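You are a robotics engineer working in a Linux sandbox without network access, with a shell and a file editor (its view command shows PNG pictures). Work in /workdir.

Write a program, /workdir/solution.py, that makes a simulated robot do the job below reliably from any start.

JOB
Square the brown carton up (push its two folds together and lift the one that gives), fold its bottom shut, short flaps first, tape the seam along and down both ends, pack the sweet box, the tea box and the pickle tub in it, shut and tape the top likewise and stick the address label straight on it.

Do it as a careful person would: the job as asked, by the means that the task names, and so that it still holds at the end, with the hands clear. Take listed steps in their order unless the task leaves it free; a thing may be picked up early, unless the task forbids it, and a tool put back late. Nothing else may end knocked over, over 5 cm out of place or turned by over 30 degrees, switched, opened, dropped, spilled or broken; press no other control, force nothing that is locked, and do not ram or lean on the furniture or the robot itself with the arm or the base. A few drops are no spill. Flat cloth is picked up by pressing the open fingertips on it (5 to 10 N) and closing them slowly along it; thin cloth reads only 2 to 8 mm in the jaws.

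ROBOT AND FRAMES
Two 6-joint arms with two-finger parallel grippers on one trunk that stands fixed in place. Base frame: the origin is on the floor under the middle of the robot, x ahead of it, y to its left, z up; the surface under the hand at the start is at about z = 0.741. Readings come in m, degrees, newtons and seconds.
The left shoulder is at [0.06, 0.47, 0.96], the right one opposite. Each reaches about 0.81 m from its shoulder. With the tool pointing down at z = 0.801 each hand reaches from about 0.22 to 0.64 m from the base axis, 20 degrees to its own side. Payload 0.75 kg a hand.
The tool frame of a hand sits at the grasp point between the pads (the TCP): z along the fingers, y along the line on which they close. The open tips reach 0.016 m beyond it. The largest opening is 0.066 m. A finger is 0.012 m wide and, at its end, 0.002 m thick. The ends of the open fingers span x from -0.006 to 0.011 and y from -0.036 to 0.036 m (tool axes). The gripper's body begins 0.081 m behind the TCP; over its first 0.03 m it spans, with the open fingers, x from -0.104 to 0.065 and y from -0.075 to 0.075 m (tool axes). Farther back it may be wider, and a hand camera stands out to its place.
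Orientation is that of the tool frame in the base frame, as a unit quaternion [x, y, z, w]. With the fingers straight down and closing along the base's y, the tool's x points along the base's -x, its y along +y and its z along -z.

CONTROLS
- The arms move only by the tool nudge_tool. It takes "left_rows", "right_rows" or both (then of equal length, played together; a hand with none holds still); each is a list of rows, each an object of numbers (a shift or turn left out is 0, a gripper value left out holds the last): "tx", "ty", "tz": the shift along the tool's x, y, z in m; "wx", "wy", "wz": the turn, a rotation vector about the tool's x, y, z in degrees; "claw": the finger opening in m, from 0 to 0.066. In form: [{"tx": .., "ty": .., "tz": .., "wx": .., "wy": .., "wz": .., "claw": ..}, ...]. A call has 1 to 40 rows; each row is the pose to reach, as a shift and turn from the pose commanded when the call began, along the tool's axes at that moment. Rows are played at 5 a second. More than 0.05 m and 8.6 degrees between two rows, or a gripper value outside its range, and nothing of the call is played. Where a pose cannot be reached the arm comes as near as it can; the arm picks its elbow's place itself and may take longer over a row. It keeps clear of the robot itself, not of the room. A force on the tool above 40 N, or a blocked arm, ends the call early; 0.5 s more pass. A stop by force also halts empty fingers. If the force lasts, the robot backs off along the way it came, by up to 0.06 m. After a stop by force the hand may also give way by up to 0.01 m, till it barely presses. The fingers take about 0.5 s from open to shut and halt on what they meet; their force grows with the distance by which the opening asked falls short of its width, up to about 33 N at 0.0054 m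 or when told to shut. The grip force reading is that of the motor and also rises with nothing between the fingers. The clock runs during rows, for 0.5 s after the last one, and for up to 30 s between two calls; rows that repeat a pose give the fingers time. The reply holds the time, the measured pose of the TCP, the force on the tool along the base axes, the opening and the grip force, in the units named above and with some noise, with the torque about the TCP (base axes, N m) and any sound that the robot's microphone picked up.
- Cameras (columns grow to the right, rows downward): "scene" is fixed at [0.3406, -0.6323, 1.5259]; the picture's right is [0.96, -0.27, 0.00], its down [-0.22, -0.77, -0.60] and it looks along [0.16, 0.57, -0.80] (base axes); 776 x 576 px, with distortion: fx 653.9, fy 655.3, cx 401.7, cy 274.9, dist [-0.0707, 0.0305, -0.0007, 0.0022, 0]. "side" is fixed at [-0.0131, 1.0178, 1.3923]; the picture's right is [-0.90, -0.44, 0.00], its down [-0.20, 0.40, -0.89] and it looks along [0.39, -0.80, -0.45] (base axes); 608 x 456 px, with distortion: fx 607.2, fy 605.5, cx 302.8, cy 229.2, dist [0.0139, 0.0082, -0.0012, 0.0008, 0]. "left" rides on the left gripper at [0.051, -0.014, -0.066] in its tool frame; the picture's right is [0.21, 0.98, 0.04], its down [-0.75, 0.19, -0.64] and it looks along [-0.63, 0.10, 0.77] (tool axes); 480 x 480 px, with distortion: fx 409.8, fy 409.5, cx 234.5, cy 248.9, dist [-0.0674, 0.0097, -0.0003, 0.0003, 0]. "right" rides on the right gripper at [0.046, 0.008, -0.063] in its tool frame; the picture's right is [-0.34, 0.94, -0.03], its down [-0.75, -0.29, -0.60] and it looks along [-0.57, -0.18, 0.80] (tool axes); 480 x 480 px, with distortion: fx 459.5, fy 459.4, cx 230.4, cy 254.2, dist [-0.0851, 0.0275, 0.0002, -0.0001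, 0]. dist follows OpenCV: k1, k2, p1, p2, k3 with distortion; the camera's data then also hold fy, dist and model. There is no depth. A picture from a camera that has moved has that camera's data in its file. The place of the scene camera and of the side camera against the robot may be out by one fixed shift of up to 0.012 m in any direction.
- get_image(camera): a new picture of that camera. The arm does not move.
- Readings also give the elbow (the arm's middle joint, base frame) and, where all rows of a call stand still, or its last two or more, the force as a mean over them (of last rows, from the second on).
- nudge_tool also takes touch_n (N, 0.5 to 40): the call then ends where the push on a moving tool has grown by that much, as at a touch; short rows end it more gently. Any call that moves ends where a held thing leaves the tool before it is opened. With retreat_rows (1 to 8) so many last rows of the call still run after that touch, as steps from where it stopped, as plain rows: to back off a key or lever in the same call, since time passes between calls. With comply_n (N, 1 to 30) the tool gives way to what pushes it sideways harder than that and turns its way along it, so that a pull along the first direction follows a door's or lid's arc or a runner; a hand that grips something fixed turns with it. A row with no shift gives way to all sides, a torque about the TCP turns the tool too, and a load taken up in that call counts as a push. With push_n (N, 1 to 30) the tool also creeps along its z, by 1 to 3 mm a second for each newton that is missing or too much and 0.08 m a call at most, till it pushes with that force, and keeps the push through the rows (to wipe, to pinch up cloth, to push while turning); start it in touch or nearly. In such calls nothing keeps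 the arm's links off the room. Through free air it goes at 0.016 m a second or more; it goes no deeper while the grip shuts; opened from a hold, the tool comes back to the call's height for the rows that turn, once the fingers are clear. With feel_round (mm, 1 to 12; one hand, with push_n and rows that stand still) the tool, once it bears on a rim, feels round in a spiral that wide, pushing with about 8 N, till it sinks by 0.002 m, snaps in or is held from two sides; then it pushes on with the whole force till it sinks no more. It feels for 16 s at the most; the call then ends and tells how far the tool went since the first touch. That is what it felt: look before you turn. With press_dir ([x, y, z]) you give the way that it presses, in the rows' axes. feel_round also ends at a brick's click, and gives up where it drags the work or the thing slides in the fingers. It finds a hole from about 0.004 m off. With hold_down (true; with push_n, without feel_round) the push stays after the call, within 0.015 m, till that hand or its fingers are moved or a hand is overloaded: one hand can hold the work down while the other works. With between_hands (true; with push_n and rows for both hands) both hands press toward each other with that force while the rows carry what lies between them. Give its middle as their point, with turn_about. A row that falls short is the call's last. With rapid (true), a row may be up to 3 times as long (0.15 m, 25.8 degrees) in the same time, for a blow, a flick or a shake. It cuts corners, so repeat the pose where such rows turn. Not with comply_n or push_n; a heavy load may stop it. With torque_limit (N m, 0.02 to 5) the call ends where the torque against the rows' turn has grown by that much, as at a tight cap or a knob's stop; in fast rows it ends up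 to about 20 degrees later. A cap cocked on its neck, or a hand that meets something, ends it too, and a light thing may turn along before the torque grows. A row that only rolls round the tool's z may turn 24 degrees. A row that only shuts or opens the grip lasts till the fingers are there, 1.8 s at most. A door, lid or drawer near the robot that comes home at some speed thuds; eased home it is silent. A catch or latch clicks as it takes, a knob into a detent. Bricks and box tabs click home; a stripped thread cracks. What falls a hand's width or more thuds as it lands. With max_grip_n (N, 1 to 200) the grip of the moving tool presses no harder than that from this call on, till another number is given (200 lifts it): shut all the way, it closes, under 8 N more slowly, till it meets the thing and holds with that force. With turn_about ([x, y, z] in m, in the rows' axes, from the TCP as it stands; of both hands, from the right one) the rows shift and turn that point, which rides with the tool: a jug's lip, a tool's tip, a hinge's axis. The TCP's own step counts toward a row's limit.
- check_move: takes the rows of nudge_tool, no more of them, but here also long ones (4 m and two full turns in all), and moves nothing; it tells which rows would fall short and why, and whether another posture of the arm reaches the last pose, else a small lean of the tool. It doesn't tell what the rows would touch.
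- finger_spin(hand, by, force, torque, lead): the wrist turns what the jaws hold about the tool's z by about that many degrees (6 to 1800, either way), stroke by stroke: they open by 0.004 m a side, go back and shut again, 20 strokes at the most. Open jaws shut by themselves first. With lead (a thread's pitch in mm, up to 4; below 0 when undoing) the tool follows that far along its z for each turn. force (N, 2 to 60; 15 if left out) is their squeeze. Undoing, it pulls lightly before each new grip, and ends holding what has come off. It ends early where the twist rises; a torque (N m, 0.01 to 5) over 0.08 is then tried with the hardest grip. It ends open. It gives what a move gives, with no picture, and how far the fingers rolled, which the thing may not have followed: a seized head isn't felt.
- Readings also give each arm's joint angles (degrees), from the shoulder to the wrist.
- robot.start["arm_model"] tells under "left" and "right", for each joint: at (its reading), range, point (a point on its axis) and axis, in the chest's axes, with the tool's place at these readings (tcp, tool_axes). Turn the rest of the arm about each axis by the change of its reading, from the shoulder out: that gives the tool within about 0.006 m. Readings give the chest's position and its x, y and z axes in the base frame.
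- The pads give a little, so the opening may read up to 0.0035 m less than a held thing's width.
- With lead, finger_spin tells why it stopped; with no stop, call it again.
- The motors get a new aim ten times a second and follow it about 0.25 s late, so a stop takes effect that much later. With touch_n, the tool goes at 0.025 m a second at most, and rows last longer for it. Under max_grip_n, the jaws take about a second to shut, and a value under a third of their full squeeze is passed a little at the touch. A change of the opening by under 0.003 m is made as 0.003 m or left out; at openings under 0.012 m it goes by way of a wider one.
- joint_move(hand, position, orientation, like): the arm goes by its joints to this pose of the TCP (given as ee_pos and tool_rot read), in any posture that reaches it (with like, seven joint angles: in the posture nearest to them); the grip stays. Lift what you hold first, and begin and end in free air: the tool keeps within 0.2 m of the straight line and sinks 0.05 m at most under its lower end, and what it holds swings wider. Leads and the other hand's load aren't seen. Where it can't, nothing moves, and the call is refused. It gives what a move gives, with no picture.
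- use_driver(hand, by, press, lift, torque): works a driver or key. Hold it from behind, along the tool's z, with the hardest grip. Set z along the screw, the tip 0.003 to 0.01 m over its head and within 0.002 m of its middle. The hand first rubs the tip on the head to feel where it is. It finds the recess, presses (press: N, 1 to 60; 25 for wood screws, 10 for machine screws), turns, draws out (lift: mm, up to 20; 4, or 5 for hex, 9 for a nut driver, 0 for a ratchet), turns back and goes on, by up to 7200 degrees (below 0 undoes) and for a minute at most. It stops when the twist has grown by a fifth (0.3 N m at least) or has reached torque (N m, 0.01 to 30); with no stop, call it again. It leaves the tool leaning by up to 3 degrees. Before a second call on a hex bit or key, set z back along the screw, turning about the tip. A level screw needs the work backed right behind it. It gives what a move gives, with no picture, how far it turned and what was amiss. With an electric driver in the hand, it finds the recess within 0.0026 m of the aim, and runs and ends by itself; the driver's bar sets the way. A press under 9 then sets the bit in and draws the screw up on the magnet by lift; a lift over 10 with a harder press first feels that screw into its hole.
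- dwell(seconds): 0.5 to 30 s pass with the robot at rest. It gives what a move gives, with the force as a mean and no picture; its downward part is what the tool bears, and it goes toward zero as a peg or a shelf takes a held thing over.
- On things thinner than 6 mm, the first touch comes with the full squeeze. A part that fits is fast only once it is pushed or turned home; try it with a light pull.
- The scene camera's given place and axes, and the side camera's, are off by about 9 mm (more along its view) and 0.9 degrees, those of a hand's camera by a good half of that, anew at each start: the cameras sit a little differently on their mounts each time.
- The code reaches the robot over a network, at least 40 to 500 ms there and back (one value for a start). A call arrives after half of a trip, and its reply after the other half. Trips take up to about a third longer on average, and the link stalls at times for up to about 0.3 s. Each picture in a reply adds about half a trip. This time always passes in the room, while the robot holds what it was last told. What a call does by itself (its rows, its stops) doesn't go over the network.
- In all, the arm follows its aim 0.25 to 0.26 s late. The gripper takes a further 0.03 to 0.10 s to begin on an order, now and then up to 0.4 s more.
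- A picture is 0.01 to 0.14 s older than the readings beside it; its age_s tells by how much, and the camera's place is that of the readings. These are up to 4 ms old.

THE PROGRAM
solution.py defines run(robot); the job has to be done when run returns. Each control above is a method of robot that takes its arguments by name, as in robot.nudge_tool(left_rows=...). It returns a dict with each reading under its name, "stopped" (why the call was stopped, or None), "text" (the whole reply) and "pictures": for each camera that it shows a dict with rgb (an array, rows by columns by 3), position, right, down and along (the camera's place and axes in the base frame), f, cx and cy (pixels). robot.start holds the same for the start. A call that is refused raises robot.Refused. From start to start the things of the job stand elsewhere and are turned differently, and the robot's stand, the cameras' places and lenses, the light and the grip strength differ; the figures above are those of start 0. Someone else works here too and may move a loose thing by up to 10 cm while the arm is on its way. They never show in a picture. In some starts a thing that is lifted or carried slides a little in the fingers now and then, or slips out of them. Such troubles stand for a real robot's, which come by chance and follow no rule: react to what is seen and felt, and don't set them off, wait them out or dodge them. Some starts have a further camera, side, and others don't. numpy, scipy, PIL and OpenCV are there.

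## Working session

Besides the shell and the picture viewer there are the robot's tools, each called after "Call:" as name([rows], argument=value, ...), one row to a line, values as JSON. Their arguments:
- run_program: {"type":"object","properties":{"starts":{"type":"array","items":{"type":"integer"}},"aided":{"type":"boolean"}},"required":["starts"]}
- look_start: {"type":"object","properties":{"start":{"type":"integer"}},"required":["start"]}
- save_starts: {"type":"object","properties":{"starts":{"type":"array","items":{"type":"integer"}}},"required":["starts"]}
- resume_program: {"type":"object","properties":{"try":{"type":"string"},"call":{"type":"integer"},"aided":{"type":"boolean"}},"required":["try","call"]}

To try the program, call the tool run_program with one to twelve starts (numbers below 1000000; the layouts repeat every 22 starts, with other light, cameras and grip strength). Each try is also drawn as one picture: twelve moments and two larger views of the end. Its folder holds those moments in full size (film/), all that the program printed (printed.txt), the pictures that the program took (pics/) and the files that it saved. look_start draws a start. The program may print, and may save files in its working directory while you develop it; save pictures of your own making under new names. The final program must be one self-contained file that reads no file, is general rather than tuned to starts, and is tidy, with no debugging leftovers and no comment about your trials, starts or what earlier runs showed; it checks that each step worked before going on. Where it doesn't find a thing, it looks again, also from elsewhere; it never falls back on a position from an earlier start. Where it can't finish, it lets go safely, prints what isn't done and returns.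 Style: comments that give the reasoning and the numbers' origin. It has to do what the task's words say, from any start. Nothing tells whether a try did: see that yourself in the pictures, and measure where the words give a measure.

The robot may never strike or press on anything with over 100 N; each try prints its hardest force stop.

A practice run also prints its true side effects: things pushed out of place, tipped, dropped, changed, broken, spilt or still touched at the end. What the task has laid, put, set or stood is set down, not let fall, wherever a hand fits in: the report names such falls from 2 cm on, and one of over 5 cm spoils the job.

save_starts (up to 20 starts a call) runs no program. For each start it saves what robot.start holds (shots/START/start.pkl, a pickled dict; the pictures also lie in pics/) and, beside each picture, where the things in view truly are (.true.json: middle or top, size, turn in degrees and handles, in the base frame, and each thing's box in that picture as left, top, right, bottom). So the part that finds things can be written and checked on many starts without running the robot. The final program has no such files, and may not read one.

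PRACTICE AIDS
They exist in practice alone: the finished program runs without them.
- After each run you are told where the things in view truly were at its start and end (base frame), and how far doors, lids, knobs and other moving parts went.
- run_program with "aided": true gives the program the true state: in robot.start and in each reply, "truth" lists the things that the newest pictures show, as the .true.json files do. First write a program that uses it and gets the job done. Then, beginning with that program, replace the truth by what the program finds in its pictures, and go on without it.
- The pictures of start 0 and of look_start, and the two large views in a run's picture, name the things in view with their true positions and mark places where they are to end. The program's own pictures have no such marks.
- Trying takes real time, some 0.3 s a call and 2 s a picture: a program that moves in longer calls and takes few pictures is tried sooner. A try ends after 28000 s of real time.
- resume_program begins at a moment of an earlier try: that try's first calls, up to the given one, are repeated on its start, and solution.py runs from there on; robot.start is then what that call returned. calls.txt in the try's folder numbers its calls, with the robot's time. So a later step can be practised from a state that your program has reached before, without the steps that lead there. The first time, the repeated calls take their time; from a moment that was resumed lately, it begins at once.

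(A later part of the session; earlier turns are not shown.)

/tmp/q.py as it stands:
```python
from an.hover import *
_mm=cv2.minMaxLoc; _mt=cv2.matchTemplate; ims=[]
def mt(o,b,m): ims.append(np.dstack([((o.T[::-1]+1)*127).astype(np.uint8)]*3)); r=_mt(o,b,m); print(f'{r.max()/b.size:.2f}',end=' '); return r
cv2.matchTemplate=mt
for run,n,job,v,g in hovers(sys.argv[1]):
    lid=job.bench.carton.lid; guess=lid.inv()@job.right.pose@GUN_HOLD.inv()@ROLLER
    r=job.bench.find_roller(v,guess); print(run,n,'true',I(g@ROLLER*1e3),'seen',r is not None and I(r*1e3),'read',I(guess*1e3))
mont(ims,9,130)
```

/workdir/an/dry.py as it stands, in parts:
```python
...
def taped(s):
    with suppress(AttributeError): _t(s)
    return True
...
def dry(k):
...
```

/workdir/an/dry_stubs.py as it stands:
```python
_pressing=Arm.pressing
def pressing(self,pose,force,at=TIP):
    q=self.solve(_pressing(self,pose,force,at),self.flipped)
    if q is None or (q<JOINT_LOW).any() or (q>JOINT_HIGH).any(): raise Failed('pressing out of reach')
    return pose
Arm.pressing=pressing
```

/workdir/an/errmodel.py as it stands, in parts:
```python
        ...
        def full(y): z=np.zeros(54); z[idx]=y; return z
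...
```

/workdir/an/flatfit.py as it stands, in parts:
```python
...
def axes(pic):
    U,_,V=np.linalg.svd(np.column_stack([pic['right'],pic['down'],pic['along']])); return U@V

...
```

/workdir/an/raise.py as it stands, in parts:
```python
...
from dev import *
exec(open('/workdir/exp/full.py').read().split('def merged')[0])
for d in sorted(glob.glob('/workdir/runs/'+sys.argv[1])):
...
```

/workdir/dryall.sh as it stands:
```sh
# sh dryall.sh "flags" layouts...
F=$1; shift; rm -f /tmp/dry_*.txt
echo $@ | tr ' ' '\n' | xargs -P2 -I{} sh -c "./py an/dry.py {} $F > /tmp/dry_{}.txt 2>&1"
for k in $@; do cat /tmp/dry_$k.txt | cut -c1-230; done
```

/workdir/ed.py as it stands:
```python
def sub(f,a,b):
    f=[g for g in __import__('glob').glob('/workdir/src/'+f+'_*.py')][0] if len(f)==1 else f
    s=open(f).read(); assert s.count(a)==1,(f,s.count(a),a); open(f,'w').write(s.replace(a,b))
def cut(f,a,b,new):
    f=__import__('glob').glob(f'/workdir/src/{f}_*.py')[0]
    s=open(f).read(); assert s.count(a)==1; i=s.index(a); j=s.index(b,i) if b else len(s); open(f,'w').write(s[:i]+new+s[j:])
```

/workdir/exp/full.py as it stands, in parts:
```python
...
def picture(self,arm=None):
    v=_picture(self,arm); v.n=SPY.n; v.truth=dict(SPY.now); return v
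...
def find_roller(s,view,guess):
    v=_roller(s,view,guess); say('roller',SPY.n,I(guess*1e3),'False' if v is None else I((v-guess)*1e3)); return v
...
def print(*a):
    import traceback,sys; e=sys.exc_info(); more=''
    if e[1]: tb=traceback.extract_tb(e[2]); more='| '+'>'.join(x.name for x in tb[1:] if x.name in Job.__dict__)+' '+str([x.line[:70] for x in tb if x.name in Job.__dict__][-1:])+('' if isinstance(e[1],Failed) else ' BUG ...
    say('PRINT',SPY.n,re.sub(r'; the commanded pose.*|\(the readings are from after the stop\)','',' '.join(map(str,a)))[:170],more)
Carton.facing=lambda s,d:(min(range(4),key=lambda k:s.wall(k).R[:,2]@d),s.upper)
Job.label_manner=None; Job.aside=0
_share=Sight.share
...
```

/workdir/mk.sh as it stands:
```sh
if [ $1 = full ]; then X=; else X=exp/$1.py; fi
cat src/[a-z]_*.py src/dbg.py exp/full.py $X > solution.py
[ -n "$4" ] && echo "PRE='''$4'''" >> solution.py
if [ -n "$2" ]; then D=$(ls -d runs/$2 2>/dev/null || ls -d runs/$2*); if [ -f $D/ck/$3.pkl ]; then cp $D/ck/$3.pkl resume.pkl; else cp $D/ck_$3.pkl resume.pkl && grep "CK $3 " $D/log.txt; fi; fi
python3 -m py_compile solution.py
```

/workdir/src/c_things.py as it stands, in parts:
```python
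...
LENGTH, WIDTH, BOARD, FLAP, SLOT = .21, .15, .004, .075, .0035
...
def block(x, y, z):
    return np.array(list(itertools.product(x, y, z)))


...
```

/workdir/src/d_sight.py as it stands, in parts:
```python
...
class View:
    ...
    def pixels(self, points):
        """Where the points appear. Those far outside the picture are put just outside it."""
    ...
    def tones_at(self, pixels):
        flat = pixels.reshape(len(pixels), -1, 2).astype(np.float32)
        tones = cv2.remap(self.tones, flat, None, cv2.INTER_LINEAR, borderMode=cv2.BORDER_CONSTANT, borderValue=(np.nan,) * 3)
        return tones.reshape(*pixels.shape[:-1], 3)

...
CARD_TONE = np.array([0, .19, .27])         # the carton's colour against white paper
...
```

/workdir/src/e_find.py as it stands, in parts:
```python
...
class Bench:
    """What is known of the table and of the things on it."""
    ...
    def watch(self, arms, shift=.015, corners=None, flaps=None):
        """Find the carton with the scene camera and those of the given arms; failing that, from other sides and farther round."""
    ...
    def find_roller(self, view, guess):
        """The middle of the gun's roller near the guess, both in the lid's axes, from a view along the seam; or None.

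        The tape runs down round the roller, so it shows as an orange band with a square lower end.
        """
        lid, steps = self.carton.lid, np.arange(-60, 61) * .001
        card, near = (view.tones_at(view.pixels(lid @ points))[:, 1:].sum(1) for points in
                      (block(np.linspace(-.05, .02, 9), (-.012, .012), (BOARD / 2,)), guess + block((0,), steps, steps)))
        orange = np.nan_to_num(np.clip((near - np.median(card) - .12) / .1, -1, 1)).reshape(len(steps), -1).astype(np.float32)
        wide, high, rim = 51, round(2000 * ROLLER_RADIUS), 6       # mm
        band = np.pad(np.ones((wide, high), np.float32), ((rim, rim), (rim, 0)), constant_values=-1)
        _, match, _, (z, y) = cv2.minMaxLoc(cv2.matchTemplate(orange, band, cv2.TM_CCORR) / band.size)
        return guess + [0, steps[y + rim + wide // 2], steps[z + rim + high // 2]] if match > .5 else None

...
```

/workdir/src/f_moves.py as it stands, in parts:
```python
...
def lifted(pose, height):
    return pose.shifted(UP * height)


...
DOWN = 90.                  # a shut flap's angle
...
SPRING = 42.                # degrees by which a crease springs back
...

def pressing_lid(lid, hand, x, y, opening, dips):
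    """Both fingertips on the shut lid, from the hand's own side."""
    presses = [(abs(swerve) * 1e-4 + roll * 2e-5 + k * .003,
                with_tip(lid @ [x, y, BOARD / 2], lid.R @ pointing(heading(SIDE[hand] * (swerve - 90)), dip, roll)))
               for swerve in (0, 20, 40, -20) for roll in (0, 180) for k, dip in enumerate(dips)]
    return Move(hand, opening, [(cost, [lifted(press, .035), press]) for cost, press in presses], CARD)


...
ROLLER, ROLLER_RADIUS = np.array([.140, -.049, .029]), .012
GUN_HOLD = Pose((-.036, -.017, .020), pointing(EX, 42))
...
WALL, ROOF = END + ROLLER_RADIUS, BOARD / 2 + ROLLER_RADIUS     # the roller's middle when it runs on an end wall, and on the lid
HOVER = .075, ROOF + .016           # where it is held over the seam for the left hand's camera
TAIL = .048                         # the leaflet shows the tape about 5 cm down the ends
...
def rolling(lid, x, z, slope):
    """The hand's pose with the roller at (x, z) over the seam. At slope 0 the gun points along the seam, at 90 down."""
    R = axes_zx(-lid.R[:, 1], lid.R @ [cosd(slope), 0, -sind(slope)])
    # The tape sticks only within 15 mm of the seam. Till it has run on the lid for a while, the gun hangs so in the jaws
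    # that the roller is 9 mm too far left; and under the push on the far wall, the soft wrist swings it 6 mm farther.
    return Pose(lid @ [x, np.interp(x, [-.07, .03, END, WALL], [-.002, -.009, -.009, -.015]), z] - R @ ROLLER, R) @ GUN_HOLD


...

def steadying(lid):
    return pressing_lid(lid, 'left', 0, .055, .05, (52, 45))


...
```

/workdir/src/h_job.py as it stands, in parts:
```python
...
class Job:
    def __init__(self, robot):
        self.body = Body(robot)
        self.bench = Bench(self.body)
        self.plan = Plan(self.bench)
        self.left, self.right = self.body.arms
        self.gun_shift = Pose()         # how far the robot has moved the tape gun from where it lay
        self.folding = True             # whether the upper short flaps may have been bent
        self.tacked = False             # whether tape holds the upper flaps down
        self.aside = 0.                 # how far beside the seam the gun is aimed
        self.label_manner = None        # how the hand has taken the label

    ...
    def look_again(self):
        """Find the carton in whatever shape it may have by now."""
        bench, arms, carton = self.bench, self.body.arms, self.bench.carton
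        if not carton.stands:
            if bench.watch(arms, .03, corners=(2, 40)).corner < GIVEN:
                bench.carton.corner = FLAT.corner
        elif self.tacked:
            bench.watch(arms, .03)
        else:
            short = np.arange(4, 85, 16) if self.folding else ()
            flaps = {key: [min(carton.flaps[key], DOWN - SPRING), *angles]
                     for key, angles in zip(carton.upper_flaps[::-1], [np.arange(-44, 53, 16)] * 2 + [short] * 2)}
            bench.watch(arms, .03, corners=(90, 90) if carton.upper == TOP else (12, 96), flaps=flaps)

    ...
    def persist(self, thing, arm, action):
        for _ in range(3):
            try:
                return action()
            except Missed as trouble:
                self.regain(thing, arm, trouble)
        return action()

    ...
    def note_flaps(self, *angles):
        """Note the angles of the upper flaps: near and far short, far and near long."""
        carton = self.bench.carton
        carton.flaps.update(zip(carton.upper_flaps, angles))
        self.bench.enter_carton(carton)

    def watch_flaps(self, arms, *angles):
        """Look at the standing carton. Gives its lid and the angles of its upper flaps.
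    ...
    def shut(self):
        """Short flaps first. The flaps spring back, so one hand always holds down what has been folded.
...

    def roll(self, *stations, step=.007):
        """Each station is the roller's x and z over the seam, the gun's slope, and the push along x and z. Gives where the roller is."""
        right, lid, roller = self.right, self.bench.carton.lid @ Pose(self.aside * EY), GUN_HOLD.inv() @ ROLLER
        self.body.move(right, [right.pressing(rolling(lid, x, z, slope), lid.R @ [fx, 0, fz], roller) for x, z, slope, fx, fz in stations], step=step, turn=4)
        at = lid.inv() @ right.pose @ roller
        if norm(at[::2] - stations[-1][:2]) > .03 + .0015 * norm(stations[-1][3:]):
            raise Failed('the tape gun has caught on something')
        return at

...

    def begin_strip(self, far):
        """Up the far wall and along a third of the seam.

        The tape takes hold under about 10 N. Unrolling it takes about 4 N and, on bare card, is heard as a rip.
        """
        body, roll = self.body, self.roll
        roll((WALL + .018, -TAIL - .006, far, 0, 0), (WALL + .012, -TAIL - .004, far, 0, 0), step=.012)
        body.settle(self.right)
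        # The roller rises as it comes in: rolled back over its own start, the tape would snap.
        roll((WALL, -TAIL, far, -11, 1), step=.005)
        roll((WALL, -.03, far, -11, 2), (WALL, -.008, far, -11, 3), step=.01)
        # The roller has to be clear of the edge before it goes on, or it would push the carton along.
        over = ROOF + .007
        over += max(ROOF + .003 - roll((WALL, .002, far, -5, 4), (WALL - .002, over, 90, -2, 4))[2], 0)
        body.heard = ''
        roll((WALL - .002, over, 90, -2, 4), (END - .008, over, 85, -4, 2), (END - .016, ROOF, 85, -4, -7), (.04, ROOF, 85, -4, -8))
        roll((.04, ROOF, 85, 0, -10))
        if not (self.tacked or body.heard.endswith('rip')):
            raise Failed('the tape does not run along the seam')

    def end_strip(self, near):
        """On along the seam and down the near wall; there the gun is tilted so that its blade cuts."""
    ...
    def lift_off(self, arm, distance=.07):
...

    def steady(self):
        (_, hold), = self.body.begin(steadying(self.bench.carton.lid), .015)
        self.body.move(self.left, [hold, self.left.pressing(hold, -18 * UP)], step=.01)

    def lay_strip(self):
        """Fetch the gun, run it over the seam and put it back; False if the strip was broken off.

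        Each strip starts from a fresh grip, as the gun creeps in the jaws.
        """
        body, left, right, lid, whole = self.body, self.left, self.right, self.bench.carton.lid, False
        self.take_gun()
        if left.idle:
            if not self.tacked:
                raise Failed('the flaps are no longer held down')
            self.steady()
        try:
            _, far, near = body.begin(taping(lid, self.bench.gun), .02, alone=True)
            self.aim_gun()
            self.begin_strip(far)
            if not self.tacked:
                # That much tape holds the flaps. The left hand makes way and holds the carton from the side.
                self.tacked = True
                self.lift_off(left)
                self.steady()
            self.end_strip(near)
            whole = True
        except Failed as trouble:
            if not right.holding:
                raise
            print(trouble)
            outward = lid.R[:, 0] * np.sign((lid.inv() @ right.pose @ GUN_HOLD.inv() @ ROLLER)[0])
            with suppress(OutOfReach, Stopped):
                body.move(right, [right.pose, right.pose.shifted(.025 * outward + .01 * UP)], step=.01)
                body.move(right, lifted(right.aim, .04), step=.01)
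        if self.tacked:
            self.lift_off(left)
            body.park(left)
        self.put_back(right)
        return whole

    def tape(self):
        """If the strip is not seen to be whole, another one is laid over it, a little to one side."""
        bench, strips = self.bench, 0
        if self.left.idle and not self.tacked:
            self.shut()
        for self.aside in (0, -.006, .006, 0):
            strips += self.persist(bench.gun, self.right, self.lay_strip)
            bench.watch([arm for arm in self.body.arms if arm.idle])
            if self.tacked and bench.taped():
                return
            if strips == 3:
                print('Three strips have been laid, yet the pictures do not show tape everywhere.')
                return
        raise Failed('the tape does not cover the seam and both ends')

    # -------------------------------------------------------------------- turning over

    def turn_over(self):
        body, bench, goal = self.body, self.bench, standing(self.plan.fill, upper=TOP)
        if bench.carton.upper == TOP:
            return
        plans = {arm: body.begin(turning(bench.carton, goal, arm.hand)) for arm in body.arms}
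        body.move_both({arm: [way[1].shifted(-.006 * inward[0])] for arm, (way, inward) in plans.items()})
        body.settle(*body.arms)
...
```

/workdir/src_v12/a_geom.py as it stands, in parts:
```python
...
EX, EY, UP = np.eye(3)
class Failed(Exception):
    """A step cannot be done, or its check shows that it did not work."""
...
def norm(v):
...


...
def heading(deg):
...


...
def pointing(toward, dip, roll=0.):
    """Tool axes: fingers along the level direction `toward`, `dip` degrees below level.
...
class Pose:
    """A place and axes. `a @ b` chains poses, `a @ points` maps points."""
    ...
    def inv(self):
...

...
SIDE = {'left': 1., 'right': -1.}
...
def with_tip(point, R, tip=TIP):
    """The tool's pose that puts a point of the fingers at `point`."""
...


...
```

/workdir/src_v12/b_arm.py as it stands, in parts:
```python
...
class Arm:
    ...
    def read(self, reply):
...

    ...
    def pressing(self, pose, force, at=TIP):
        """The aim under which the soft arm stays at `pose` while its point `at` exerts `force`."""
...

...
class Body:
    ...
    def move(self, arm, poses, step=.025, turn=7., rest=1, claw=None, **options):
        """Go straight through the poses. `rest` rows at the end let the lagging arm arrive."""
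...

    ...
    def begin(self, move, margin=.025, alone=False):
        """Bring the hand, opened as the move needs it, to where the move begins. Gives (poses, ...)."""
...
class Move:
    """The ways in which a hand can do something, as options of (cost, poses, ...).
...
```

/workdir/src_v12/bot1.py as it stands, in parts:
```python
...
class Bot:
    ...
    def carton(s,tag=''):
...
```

View /workdir/v/a.png

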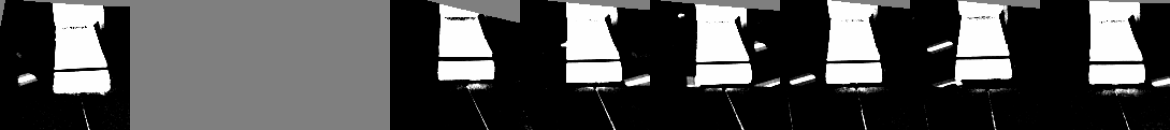

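```bash
cd /workdir && cat > /tmp/e.py <<'E'
from ed import sub, cut
cut('e',"        lid, steps = self.carton.lid, np.arange(-60, 61) * .001","        wide, high, rim =",'''        steps = np.arange(-60, 61) * .001
        tones = view.tones_at(view.pixels(self.carton.lid @ (guess + block((0,), steps, steps)))) - self.sight.casts[view.arm] - CARD_TONE
        orange = np.nan_to_num(np.sign(tones[:, 1:].sum(1) - .28)).reshape(len(steps), -1).astype(np.float32)
        orange = cv2.morphologyEx(orange, cv2.MORPH_CLOSE, np.ones((1, 9)))     # across the roller's highlight
''')
cut('f',"def pressing_lid(lid, hand, x, y, opening, dips):","    return Move(hand, opening, [(cost, [lifted(press",'''def pressing_lid(lid, hand, x, y, opening, dips, swerves=(0, 20, 40, -20), rolls=(0, 180)):
    """Both fingertips on the shut lid; with no swerve, from the hand's own side."""
    presses = [(abs(swerve - swerves[0]) * 1e-4 + roll * 2e-5 + k * .003,
                with_tip(lid @ [x, y, BOARD / 2], lid.R @ pointing(heading(SIDE[hand] * (swerve - 90)), dip, roll)))
               for swerve in swerves for roll in rolls for k, dip in enumerate(dips)]
''')
sub('f',"HOVER = .075, ROOF + .016           # where it is held over the seam for the left hand's camera","HOVER = .075, ROOF + .026           # where it is held over the seam for the left hand's camera\nHANG = np.array([0, .0095, -.0035])     # by so much it hangs beside its reading there, as a rule")
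sub('f',"def steadying(lid):","def spanning(lid):\n    return pressing_lid(lid, 'left', -.075, 0, .048, (58, 52), (90, 80), (180,))\n\n\ndef steadying(lid):")
cut('h',"    def roll(self, *stations, step=.007):","    def begin_strip(self, far):",'''    def roller(self):
        """Where the roller is, in the lid's axes."""
        return self.bench.carton.lid.inv() @ self.right.pose @ GUN_HOLD.inv() @ (ROLLER + self.slip)

    def roll(self, *stations, step=.007):
        """Each station is the roller's x and z over the seam, the gun's slope, and the push along x and z. Gives where the roller is."""
        right, lid, roller = self.right, self.bench.carton.lid, GUN_HOLD.inv() @ ROLLER
        self.body.move(right, [right.pressing(rolling(lid, x, z, slope) @ Pose(-self.slip @ GUN_HOLD.R), lid.R @ [fx, 0, fz], roller)
                               for x, z, slope, fx, fz in stations], step=step, turn=4)
        if norm(self.roller()[::2] - stations[-1][:2]) > .03 + .0015 * norm(stations[-1][3:]):
            raise Failed('the tape gun has caught on something')
        return self.roller()

    def aim_gun(self):
        """The gun may have slid in the jaws on its way. The left hand's camera looks along the seam and shows where the roller is."""
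        self.slip = np.zeros(3)
        expected = self.roll((*HOVER, 88, 0, 0), step=.012) + HANG
        seen = self.bench.find_roller(self.bench.sight.picture(self.left), expected)
        if seen is not None:
            # The gun points down, with its z to the right. Two millimetres may be the camera's error.
            _, beside, above = seen - expected - np.clip(seen - expected, -.002, .002)
            self.slip = np.array([-above, 0, -beside])
        self.roll((WALL + .016, HOVER[1], 85, 0, 0), step=.012)

''')
sub('h',"        self.aside = 0.                 # how far beside the seam the gun is aimed\n","        self.slip = np.zeros(3)         # how far the gun's roller has slid in the hand, in the gun's axes\n")
cut('h',"    def steady(self):","    def lay_strip(self):",'''    def hold_down(self, move):
        (_, hold), = self.body.begin(move, .015)
        self.body.move(self.left, [hold, self.left.pressing(hold, -18 * UP)], step=.01)

''')
sub('h',"                raise Failed('the flaps are no longer held down')\n            self.steady()","                raise Failed('the flaps are no longer held down')\n            self.hold_down(spanning(lid))")
sub('h',"                self.tacked = True\n                self.lift_off(left)\n                self.steady()\n","XXX")
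cut('h',"            if not self.tacked:\n                # That much tape holds","            self.end_strip(near)",'''            # That much tape holds the flaps. The left hand makes way and holds the carton from the side.
            self.tacked = True
            self.lift_off(left)
            self.hold_down(steadying(lid))
''')
sub('h',"np.sign((lid.inv() @ right.pose @ GUN_HOLD.inv() @ ROLLER)[0])","np.sign(self.roller()[0])")
cut('h',"    def tape(self):","    # -------------------------------------------------------------------- turning over",'''    def check_tack(self):
        """Look whether the tape does hold the long flaps down."""
        sprung = [DOWN, DOWN - SPRING, DOWN - SPRING / 2]
        _, angles = self.watch_flaps(self.body.arms, DOWN, DOWN, sprung, sprung)
        self.tacked = min(angles) > DOWN - SPRING / 2
        self.note_flaps(*([DOWN] * 4 if self.tacked else [DOWN - SPRING / 2] * 2))

    def tape(self):
        """If the strip is not seen to be whole, another one is laid over it."""
        bench, strips = self.bench, 0
        for _ in range(4):
            if self.left.idle and not self.tacked:
                self.shut()
            strips += self.persist(bench.gun, self.right, self.lay_strip)
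            if self.tacked:
                self.check_tack()
            else:
                bench.watch([self.right])
            if self.tacked and bench.taped():
                return
            if self.tacked and strips == 3:
                print('Three strips have been laid, yet the pictures do not show tape everywhere.')
                return
        raise Failed('the tape does not cover the seam and both ends')

''')
sub('h',"        elif self.tacked:\n            bench.watch(arms, .03)\n","        elif self.tacked:\n            self.check_tack()\n")
s=open('exp/full.py').read().replace("Job.aside=0","Job.slip=np.zeros(3)"); open('exp/full.py','w').write(s)
E
./py /tmp/e.py; ./py /tmp/q.py '076*' 2>&1 | grep -v -i "warn\|return f"; grep -n "XXX\|aside\b" src/h_job.py; sed -n '/def lay_strip/,/def check_tack/p' src/h_job.py; cat an/dry.py
```

```text
0.94 076_start33/ 303 true [74,1,17] seen [73,6,16] read [73,-10,29]
0.00 076_start33/ 384 true [72,-3,26] seen False read [73,-18,28]
0.00 076_start33/ 454 true [71,9,23] seen False read [73,-6,28]
0.96 076_start38/ 311 true [67,-3,24] seen [71,-3,25] read [71,-13,26]
0.93 076_start46/ 257 true [75,0,24] seen [74,-3,25] read [74,-11,29]
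0.95 076_start46/ 537 true [75,-3,23] seen [73,-2,23] read [73,-10,28]
0.93 076_start51/ 319 true [71,-1,25] seen [72,-4,23] read [72,-12,27]
0.91 076_start51/ 569 true [69,-4,29] seen [72,-4,28] read [72,-12,29]
0.96 076_start56/ 317 true [70,-2,25] seen [71,0,25] read [71,-11,30]
169:    def put_aside(self, good, arm, suits):
200:            if not (any(self.put_aside(good, self.left, self.plan.at_hand) for good in waiting)
201:                    or any(self.put_aside(good, self.right, in_reach) for good in waiting if not in_reach(good, good.pose))):
    def lay_strip(self):
        """Fetch the gun, run it over the seam and put it back; False if the strip was broken off.

        Each strip starts from a fresh grip, as the gun creeps in the jaws.
        """
        body, left, right, lid, whole = self.body, self.left, self.right, self.bench.carton.lid, False
        self.take_gun()
        if left.idle:
            if not self.tacked:
                raise Failed('the flaps are no longer held down')
            self.hold_down(spanning(lid))
        try:
            _, far, near = body.begin(taping(lid, self.bench.gun), .02, alone=True)
            self.aim_gun()
            self.begin_strip(far)
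            # That much tape holds the flaps. The left hand makes way and holds the carton from the side.
            self.tacked = True
            self.lift_off(left)
            self.hold_down(steadying(lid))
            self.end_strip(near)
            whole = True
        except Failed as trouble:
            if not right.holding:
                raise
            print(trouble)
            outward = lid.R[:, 0] * np.sign(self.roller()[0])
            with suppress(OutOfReach, Stopped):
                body.move(right, [right.pose, right.pose.shifted(.025 * outward + .01 * UP)], step=.01)
                body.move(right, lifted(right.aim, .04), step=.01)
        if self.tacked:
            self.lift_off(left)
            body.park(left)
        self.put_back(right)
        return whole

    def check_tack(self):
"""kinematic dry run of the whole job on layouts, perception stubbed: ./py an/dry.py 0 1 2"""
import dev
from dev import *
from an.bench import bench
import traceback

class Mock:
    class Refused(Exception): pass
    def __init__(s):
        s.start=shot(0); s.q={h:np.radians(np.delete(s.start[h+'_joint angles'],2)) for h in SIDE}; s.w={h:OPEN for h in SIDE}; s.t=1; s.n=0; s.shut={h:0 for h in SIDE}
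    def reply(s):
        r=dict(time=round(s.t,1),stopped=None,text='time:',pictures={},heard='snap' if any(f.f_code.co_name=='end_strip' and 'higher' in f.f_locals for f,_ in traceback.walk_stack(sys._getframe())) else 'rip'); s.n+=1
        for h in SIDE:
            q=getattr(s.body,h).aim_q
            r.update({h+'_joint angles':np.insert(np.degrees(q),2,0),h+'_ee_pos':chain(h,q)[0].p,h+'_ft_force':[0,0,0],h+'_width':max(s.w[h],s.shut[h])})
        return r
    def nudge_tool(s,**k):
        for h in SIDE:
            o=last=chain(h,s.q[h])[0]
            for r in k.get(h+'_rows',[]):
                v=np.array([r[x] for x in ROW_KEYS]); p=o@Pose(v[:3],from_vec(np.radians(v[3:])))
                if 'claw' in r:
                    s.w[h]=r['claw']; s.shut[h]=0
                    if r['claw']==0:
                        f=sys._getframe()
                        while f.f_code.co_name in('nudge_tool','play','move','grip','grip_card'): f=f.f_back
                        n=f.f_code.co_name; s.shut[h]=f.f_locals['width'] if n=='grasp' else 0 if n in('begin','wring','shut_long') else .0034
                assert norm(p.p-last.p)<.05 and p.angle_to(last)<8.6,('row too long',norm(p.p-last.p),p.angle_to(last)); last=p
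                q=inverse(h,p,s.q[h][4]<0); s.q[h]=s.q[h] if q is None else q
        s.t+=.8+.2*len(k.get('left_rows') or k['right_rows']); return s.reply()
    def joint_move(s,hand,position,orientation,like):
        s.q[hand]=inverse(hand,Pose(position,Rotation.from_quat(orientation).as_matrix()),like[5]<0); s.t+=2.5; return s.reply()
    def dwell(s,seconds): s.t+=seconds; return s.reply()
def track(self,views,shift=.015,corners=None,flaps=None):
    last=self.carton; c=last.at(last.pose,(84 if corners==(12,92) else np.mean(corners)) if corners else None)
    if corners and corners[0]>30: c.pose=c.pose.shifted(level(last.middle-c.middle))
    c.flaps.update({k:v[0] for k,v in (flaps or {}).items()})
    return self.enter_carton(c)
Bench.track=track; Sight.picture=lambda *a:None; _t=Bench.taped
def taped(s):
    with suppress(AttributeError): _t(s)
    return True
Bench.taped=taped; Sight.share=lambda *a:1; Bench.patches=lambda s,g,*a:[(0,0,g.pose.p)]; Job.tacked=False; Job.aside=0; Job.label_manner=None; Bench.confirm=lambda *a:True; Bench.spot=lambda *a:True; Bench.survey=lambda s:None; Sight.picture=lambda *a:None; Sight.overview=lambda *a:[]
exec(open('/workdir/an/dry_stubs.py').read())
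def dry(k):
    b,B=bench(k); R=b.robot=Mock(); R.body=b; job=Job.__new__(Job); job.body=b; job.bench=B; job.left,job.right=b.arms; job.plan=Plan(B)
    out=[]; t0=time.time(); f=f'/tmp/plan{k}.pkl'
    try:
        for j,(name,step) in enumerate(job.steps()):
            t=R.t
            if j==1 and '-c' in sys.argv and os.path.exists(f):
                job.plan.__dict__.update(unp(f))
            else: step()
            if j==1: pickle.dump({a:v for a,v in job.plan.__dict__.items() if a not in('bench','body','swept')},open(f,'wb'))
            out.append(f'{R.t-t:.0f}')
        print(k,'OK',' '.join(f'{n} {I([*s.p[:2]*1e3,azimuth(s.R[:,0])])}' for n,s in vars(job.plan).items() if isinstance(s,Pose)),f'| t={R.t:.0f} n={R.n} cpu={time.time()-t0:.0f}',flush=True)
    except Exception as e:
        tb=[x for x in traceback.extract_tb(e.__traceback__)][1:]; L=dev._src.split('\n')
        print(k,'FAIL',j,name,repr(e),'>'.join(x.name for x in tb if x.name in Job.__dict__),[L[x.lineno-1].strip()[:110] for x in tb if x.filename=='src' and x.name in Job.__dict__][-1:] if isinstance(e,Failed) else L[tb[-1].lineno-1],flush=True)
    return job
if __name__=='__main__':
    for k in [int(a) for a in sys.argv[1:] if a[0]!='-']: dry(k)
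```

```bash
cd /workdir && cat > /tmp/e.py <<'E'
s=open('an/dry.py').read()
a=s.index("def taped(s):"); b=s.index("Sight.share=lambda")
s=s[:a]+"""BARE=[]
Bench.shows_bare=lambda *a:bool(BARE and BARE.pop()); Bench.find_roller=lambda s,v,g:g+([0,.008,-.01] if '-r' in sys.argv else 0)
_tape=Job.tape
def tape(s): BARE[:]=[1,1]*('-r' in sys.argv); _tape(s)
Job.tape=tape; """+s[b:].replace("Job.aside=0","Job.slip=np.zeros(3)")
open('an/dry.py','w').write(s)
E
./py /tmp/e.py; time sh dryall.sh "-r" $(seq 0 21)
```

```text
0 OK bottom [433,-60,-32] bend [433,-60,-65] flat [473,-160,-72] fill [393,20,-10] top [433,-40,-25] | t=1104 n=495 cpu=24
1 OK bottom [400,-60,-25] bend [400,-80,-65] flat [420,-166,-72] fill [360,-40,5] top [400,-40,-25] | t=1054 n=467 cpu=18
2 OK bottom [400,-100,-25] bend [360,-60,-58] flat [400,-180,-64] fill [340,-40,5] top [380,-140,-18] | t=1108 n=495 cpu=43
3 OK bottom [400,-60,-25] bend [400,-60,-65] flat [420,-120,-72] fill [380,-20,5] top [400,-40,-25] | t=1106 n=493 cpu=20
4 OK bottom [434,-60,-32] bend [454,-60,-65] flat [494,-160,-72] fill [414,20,5] top [434,-40,-25] | t=1147 n=516 cpu=22
5 OK bottom [406,-60,-25] bend [426,-60,-65] flat [466,-120,-72] fill [386,0,-2] top [426,-40,-25] | t=1087 n=483 cpu=26
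6 OK bottom [400,-60,-25] bend [400,-60,-65] flat [440,-160,-72] fill [360,-20,-2] top [400,-40,-25] | t=1134 n=510 cpu=22
7 OK bottom [400,-60,-25] bend [380,-120,-72] flat [420,-180,-72] fill [340,-40,-2] top [400,-80,-25] | t=1180 n=538 cpu=55
8 OK bottom [340,-40,-18] bend [360,-60,-65] flat [360,-120,-87] fill [360,40,-18] top [320,-160,-55] | t=1186 n=534 cpu=83
9 OK bottom [449,-100,-32] bend [449,-60,-65] flat [512,-184,-87] fill [409,20,5] top [449,-40,-32] | t=1092 n=486 cpu=28
10 OK bottom [458,-100,-32] bend [458,-60,-65] flat [466,-194,-70] fill [418,20,5] top [458,-40,-32] | t=1116 n=504 cpu=46
11 OK bottom [360,-60,-25] bend [400,-60,-65] flat [420,-180,-72] fill [380,-20,5] top [380,-120,-32] | t=1155 n=520 cpu=35
12 OK bottom [432,-60,-32] bend [432,-60,-65] flat [492,-140,-72] fill [392,20,-2] top [432,-40,-25] | t=1121 n=506 cpu=25
13 OK bottom [441,-80,-32] bend [461,-60,-65] flat [481,-160,-72] fill [401,20,-2] top [461,-40,-32] | t=1103 n=493 cpu=35
14 OK bottom [400,-60,-25] bend [400,-60,-65] flat [440,-120,-72] fill [380,-20,5] top [400,-40,-25] | t=1115 n=498 cpu=23
15 OK bottom [400,-60,-25] bend [380,-100,-65] flat [420,-160,-57] fill [360,-20,-10] top [400,-40,-25] | t=1130 n=507 cpu=61
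16 OK bottom [400,-60,-25] bend [400,-80,-65] flat [440,-160,-72] fill [360,-40,5] top [400,-40,-25] | t=1149 n=519 cpu=20
17 OK bottom [388,-60,-25] bend [408,-60,-65] flat [448,-120,-72] fill [368,-20,-2] top [408,-40,-25] | t=1117 n=499 cpu=20
18 OK bottom [400,-60,-25] bend [380,-60,-65] flat [440,-20,-72] fill [380,-20,5] top [400,-40,-25] | t=1116 n=498 cpu=31
19 OK bottom [419,-60,-32] bend [419,-60,-65] flat [459,-140,-72] fill [379,0,-2] top [419,-40,-25] | t=1102 n=493 cpu=26
20 OK bottom [340,-60,-18] bend [380,-60,-58] flat [420,-220,-72] fill [340,-20,-2] top [360,-100,-32] | t=1145 n=513 cpu=115
21 OK bottom [400,-60,-25] bend [400,-60,-65] flat [420,-140,-72] fill [380,-20,5] top [400,-40,-25] | t=1167 n=526 cpu=23
real	7m25.571s
user	13m25.374s
sys	0m1.076s
```

```bash
cd /workdir && rm -f resume.pkl; sh mk.sh full && rm -rf src_v13 && cp -r src src_v13; du -sh runs; df -h . | tail -1
```

```text
12G	runs
/dev/vda        252G   14G   68G  17% /
```

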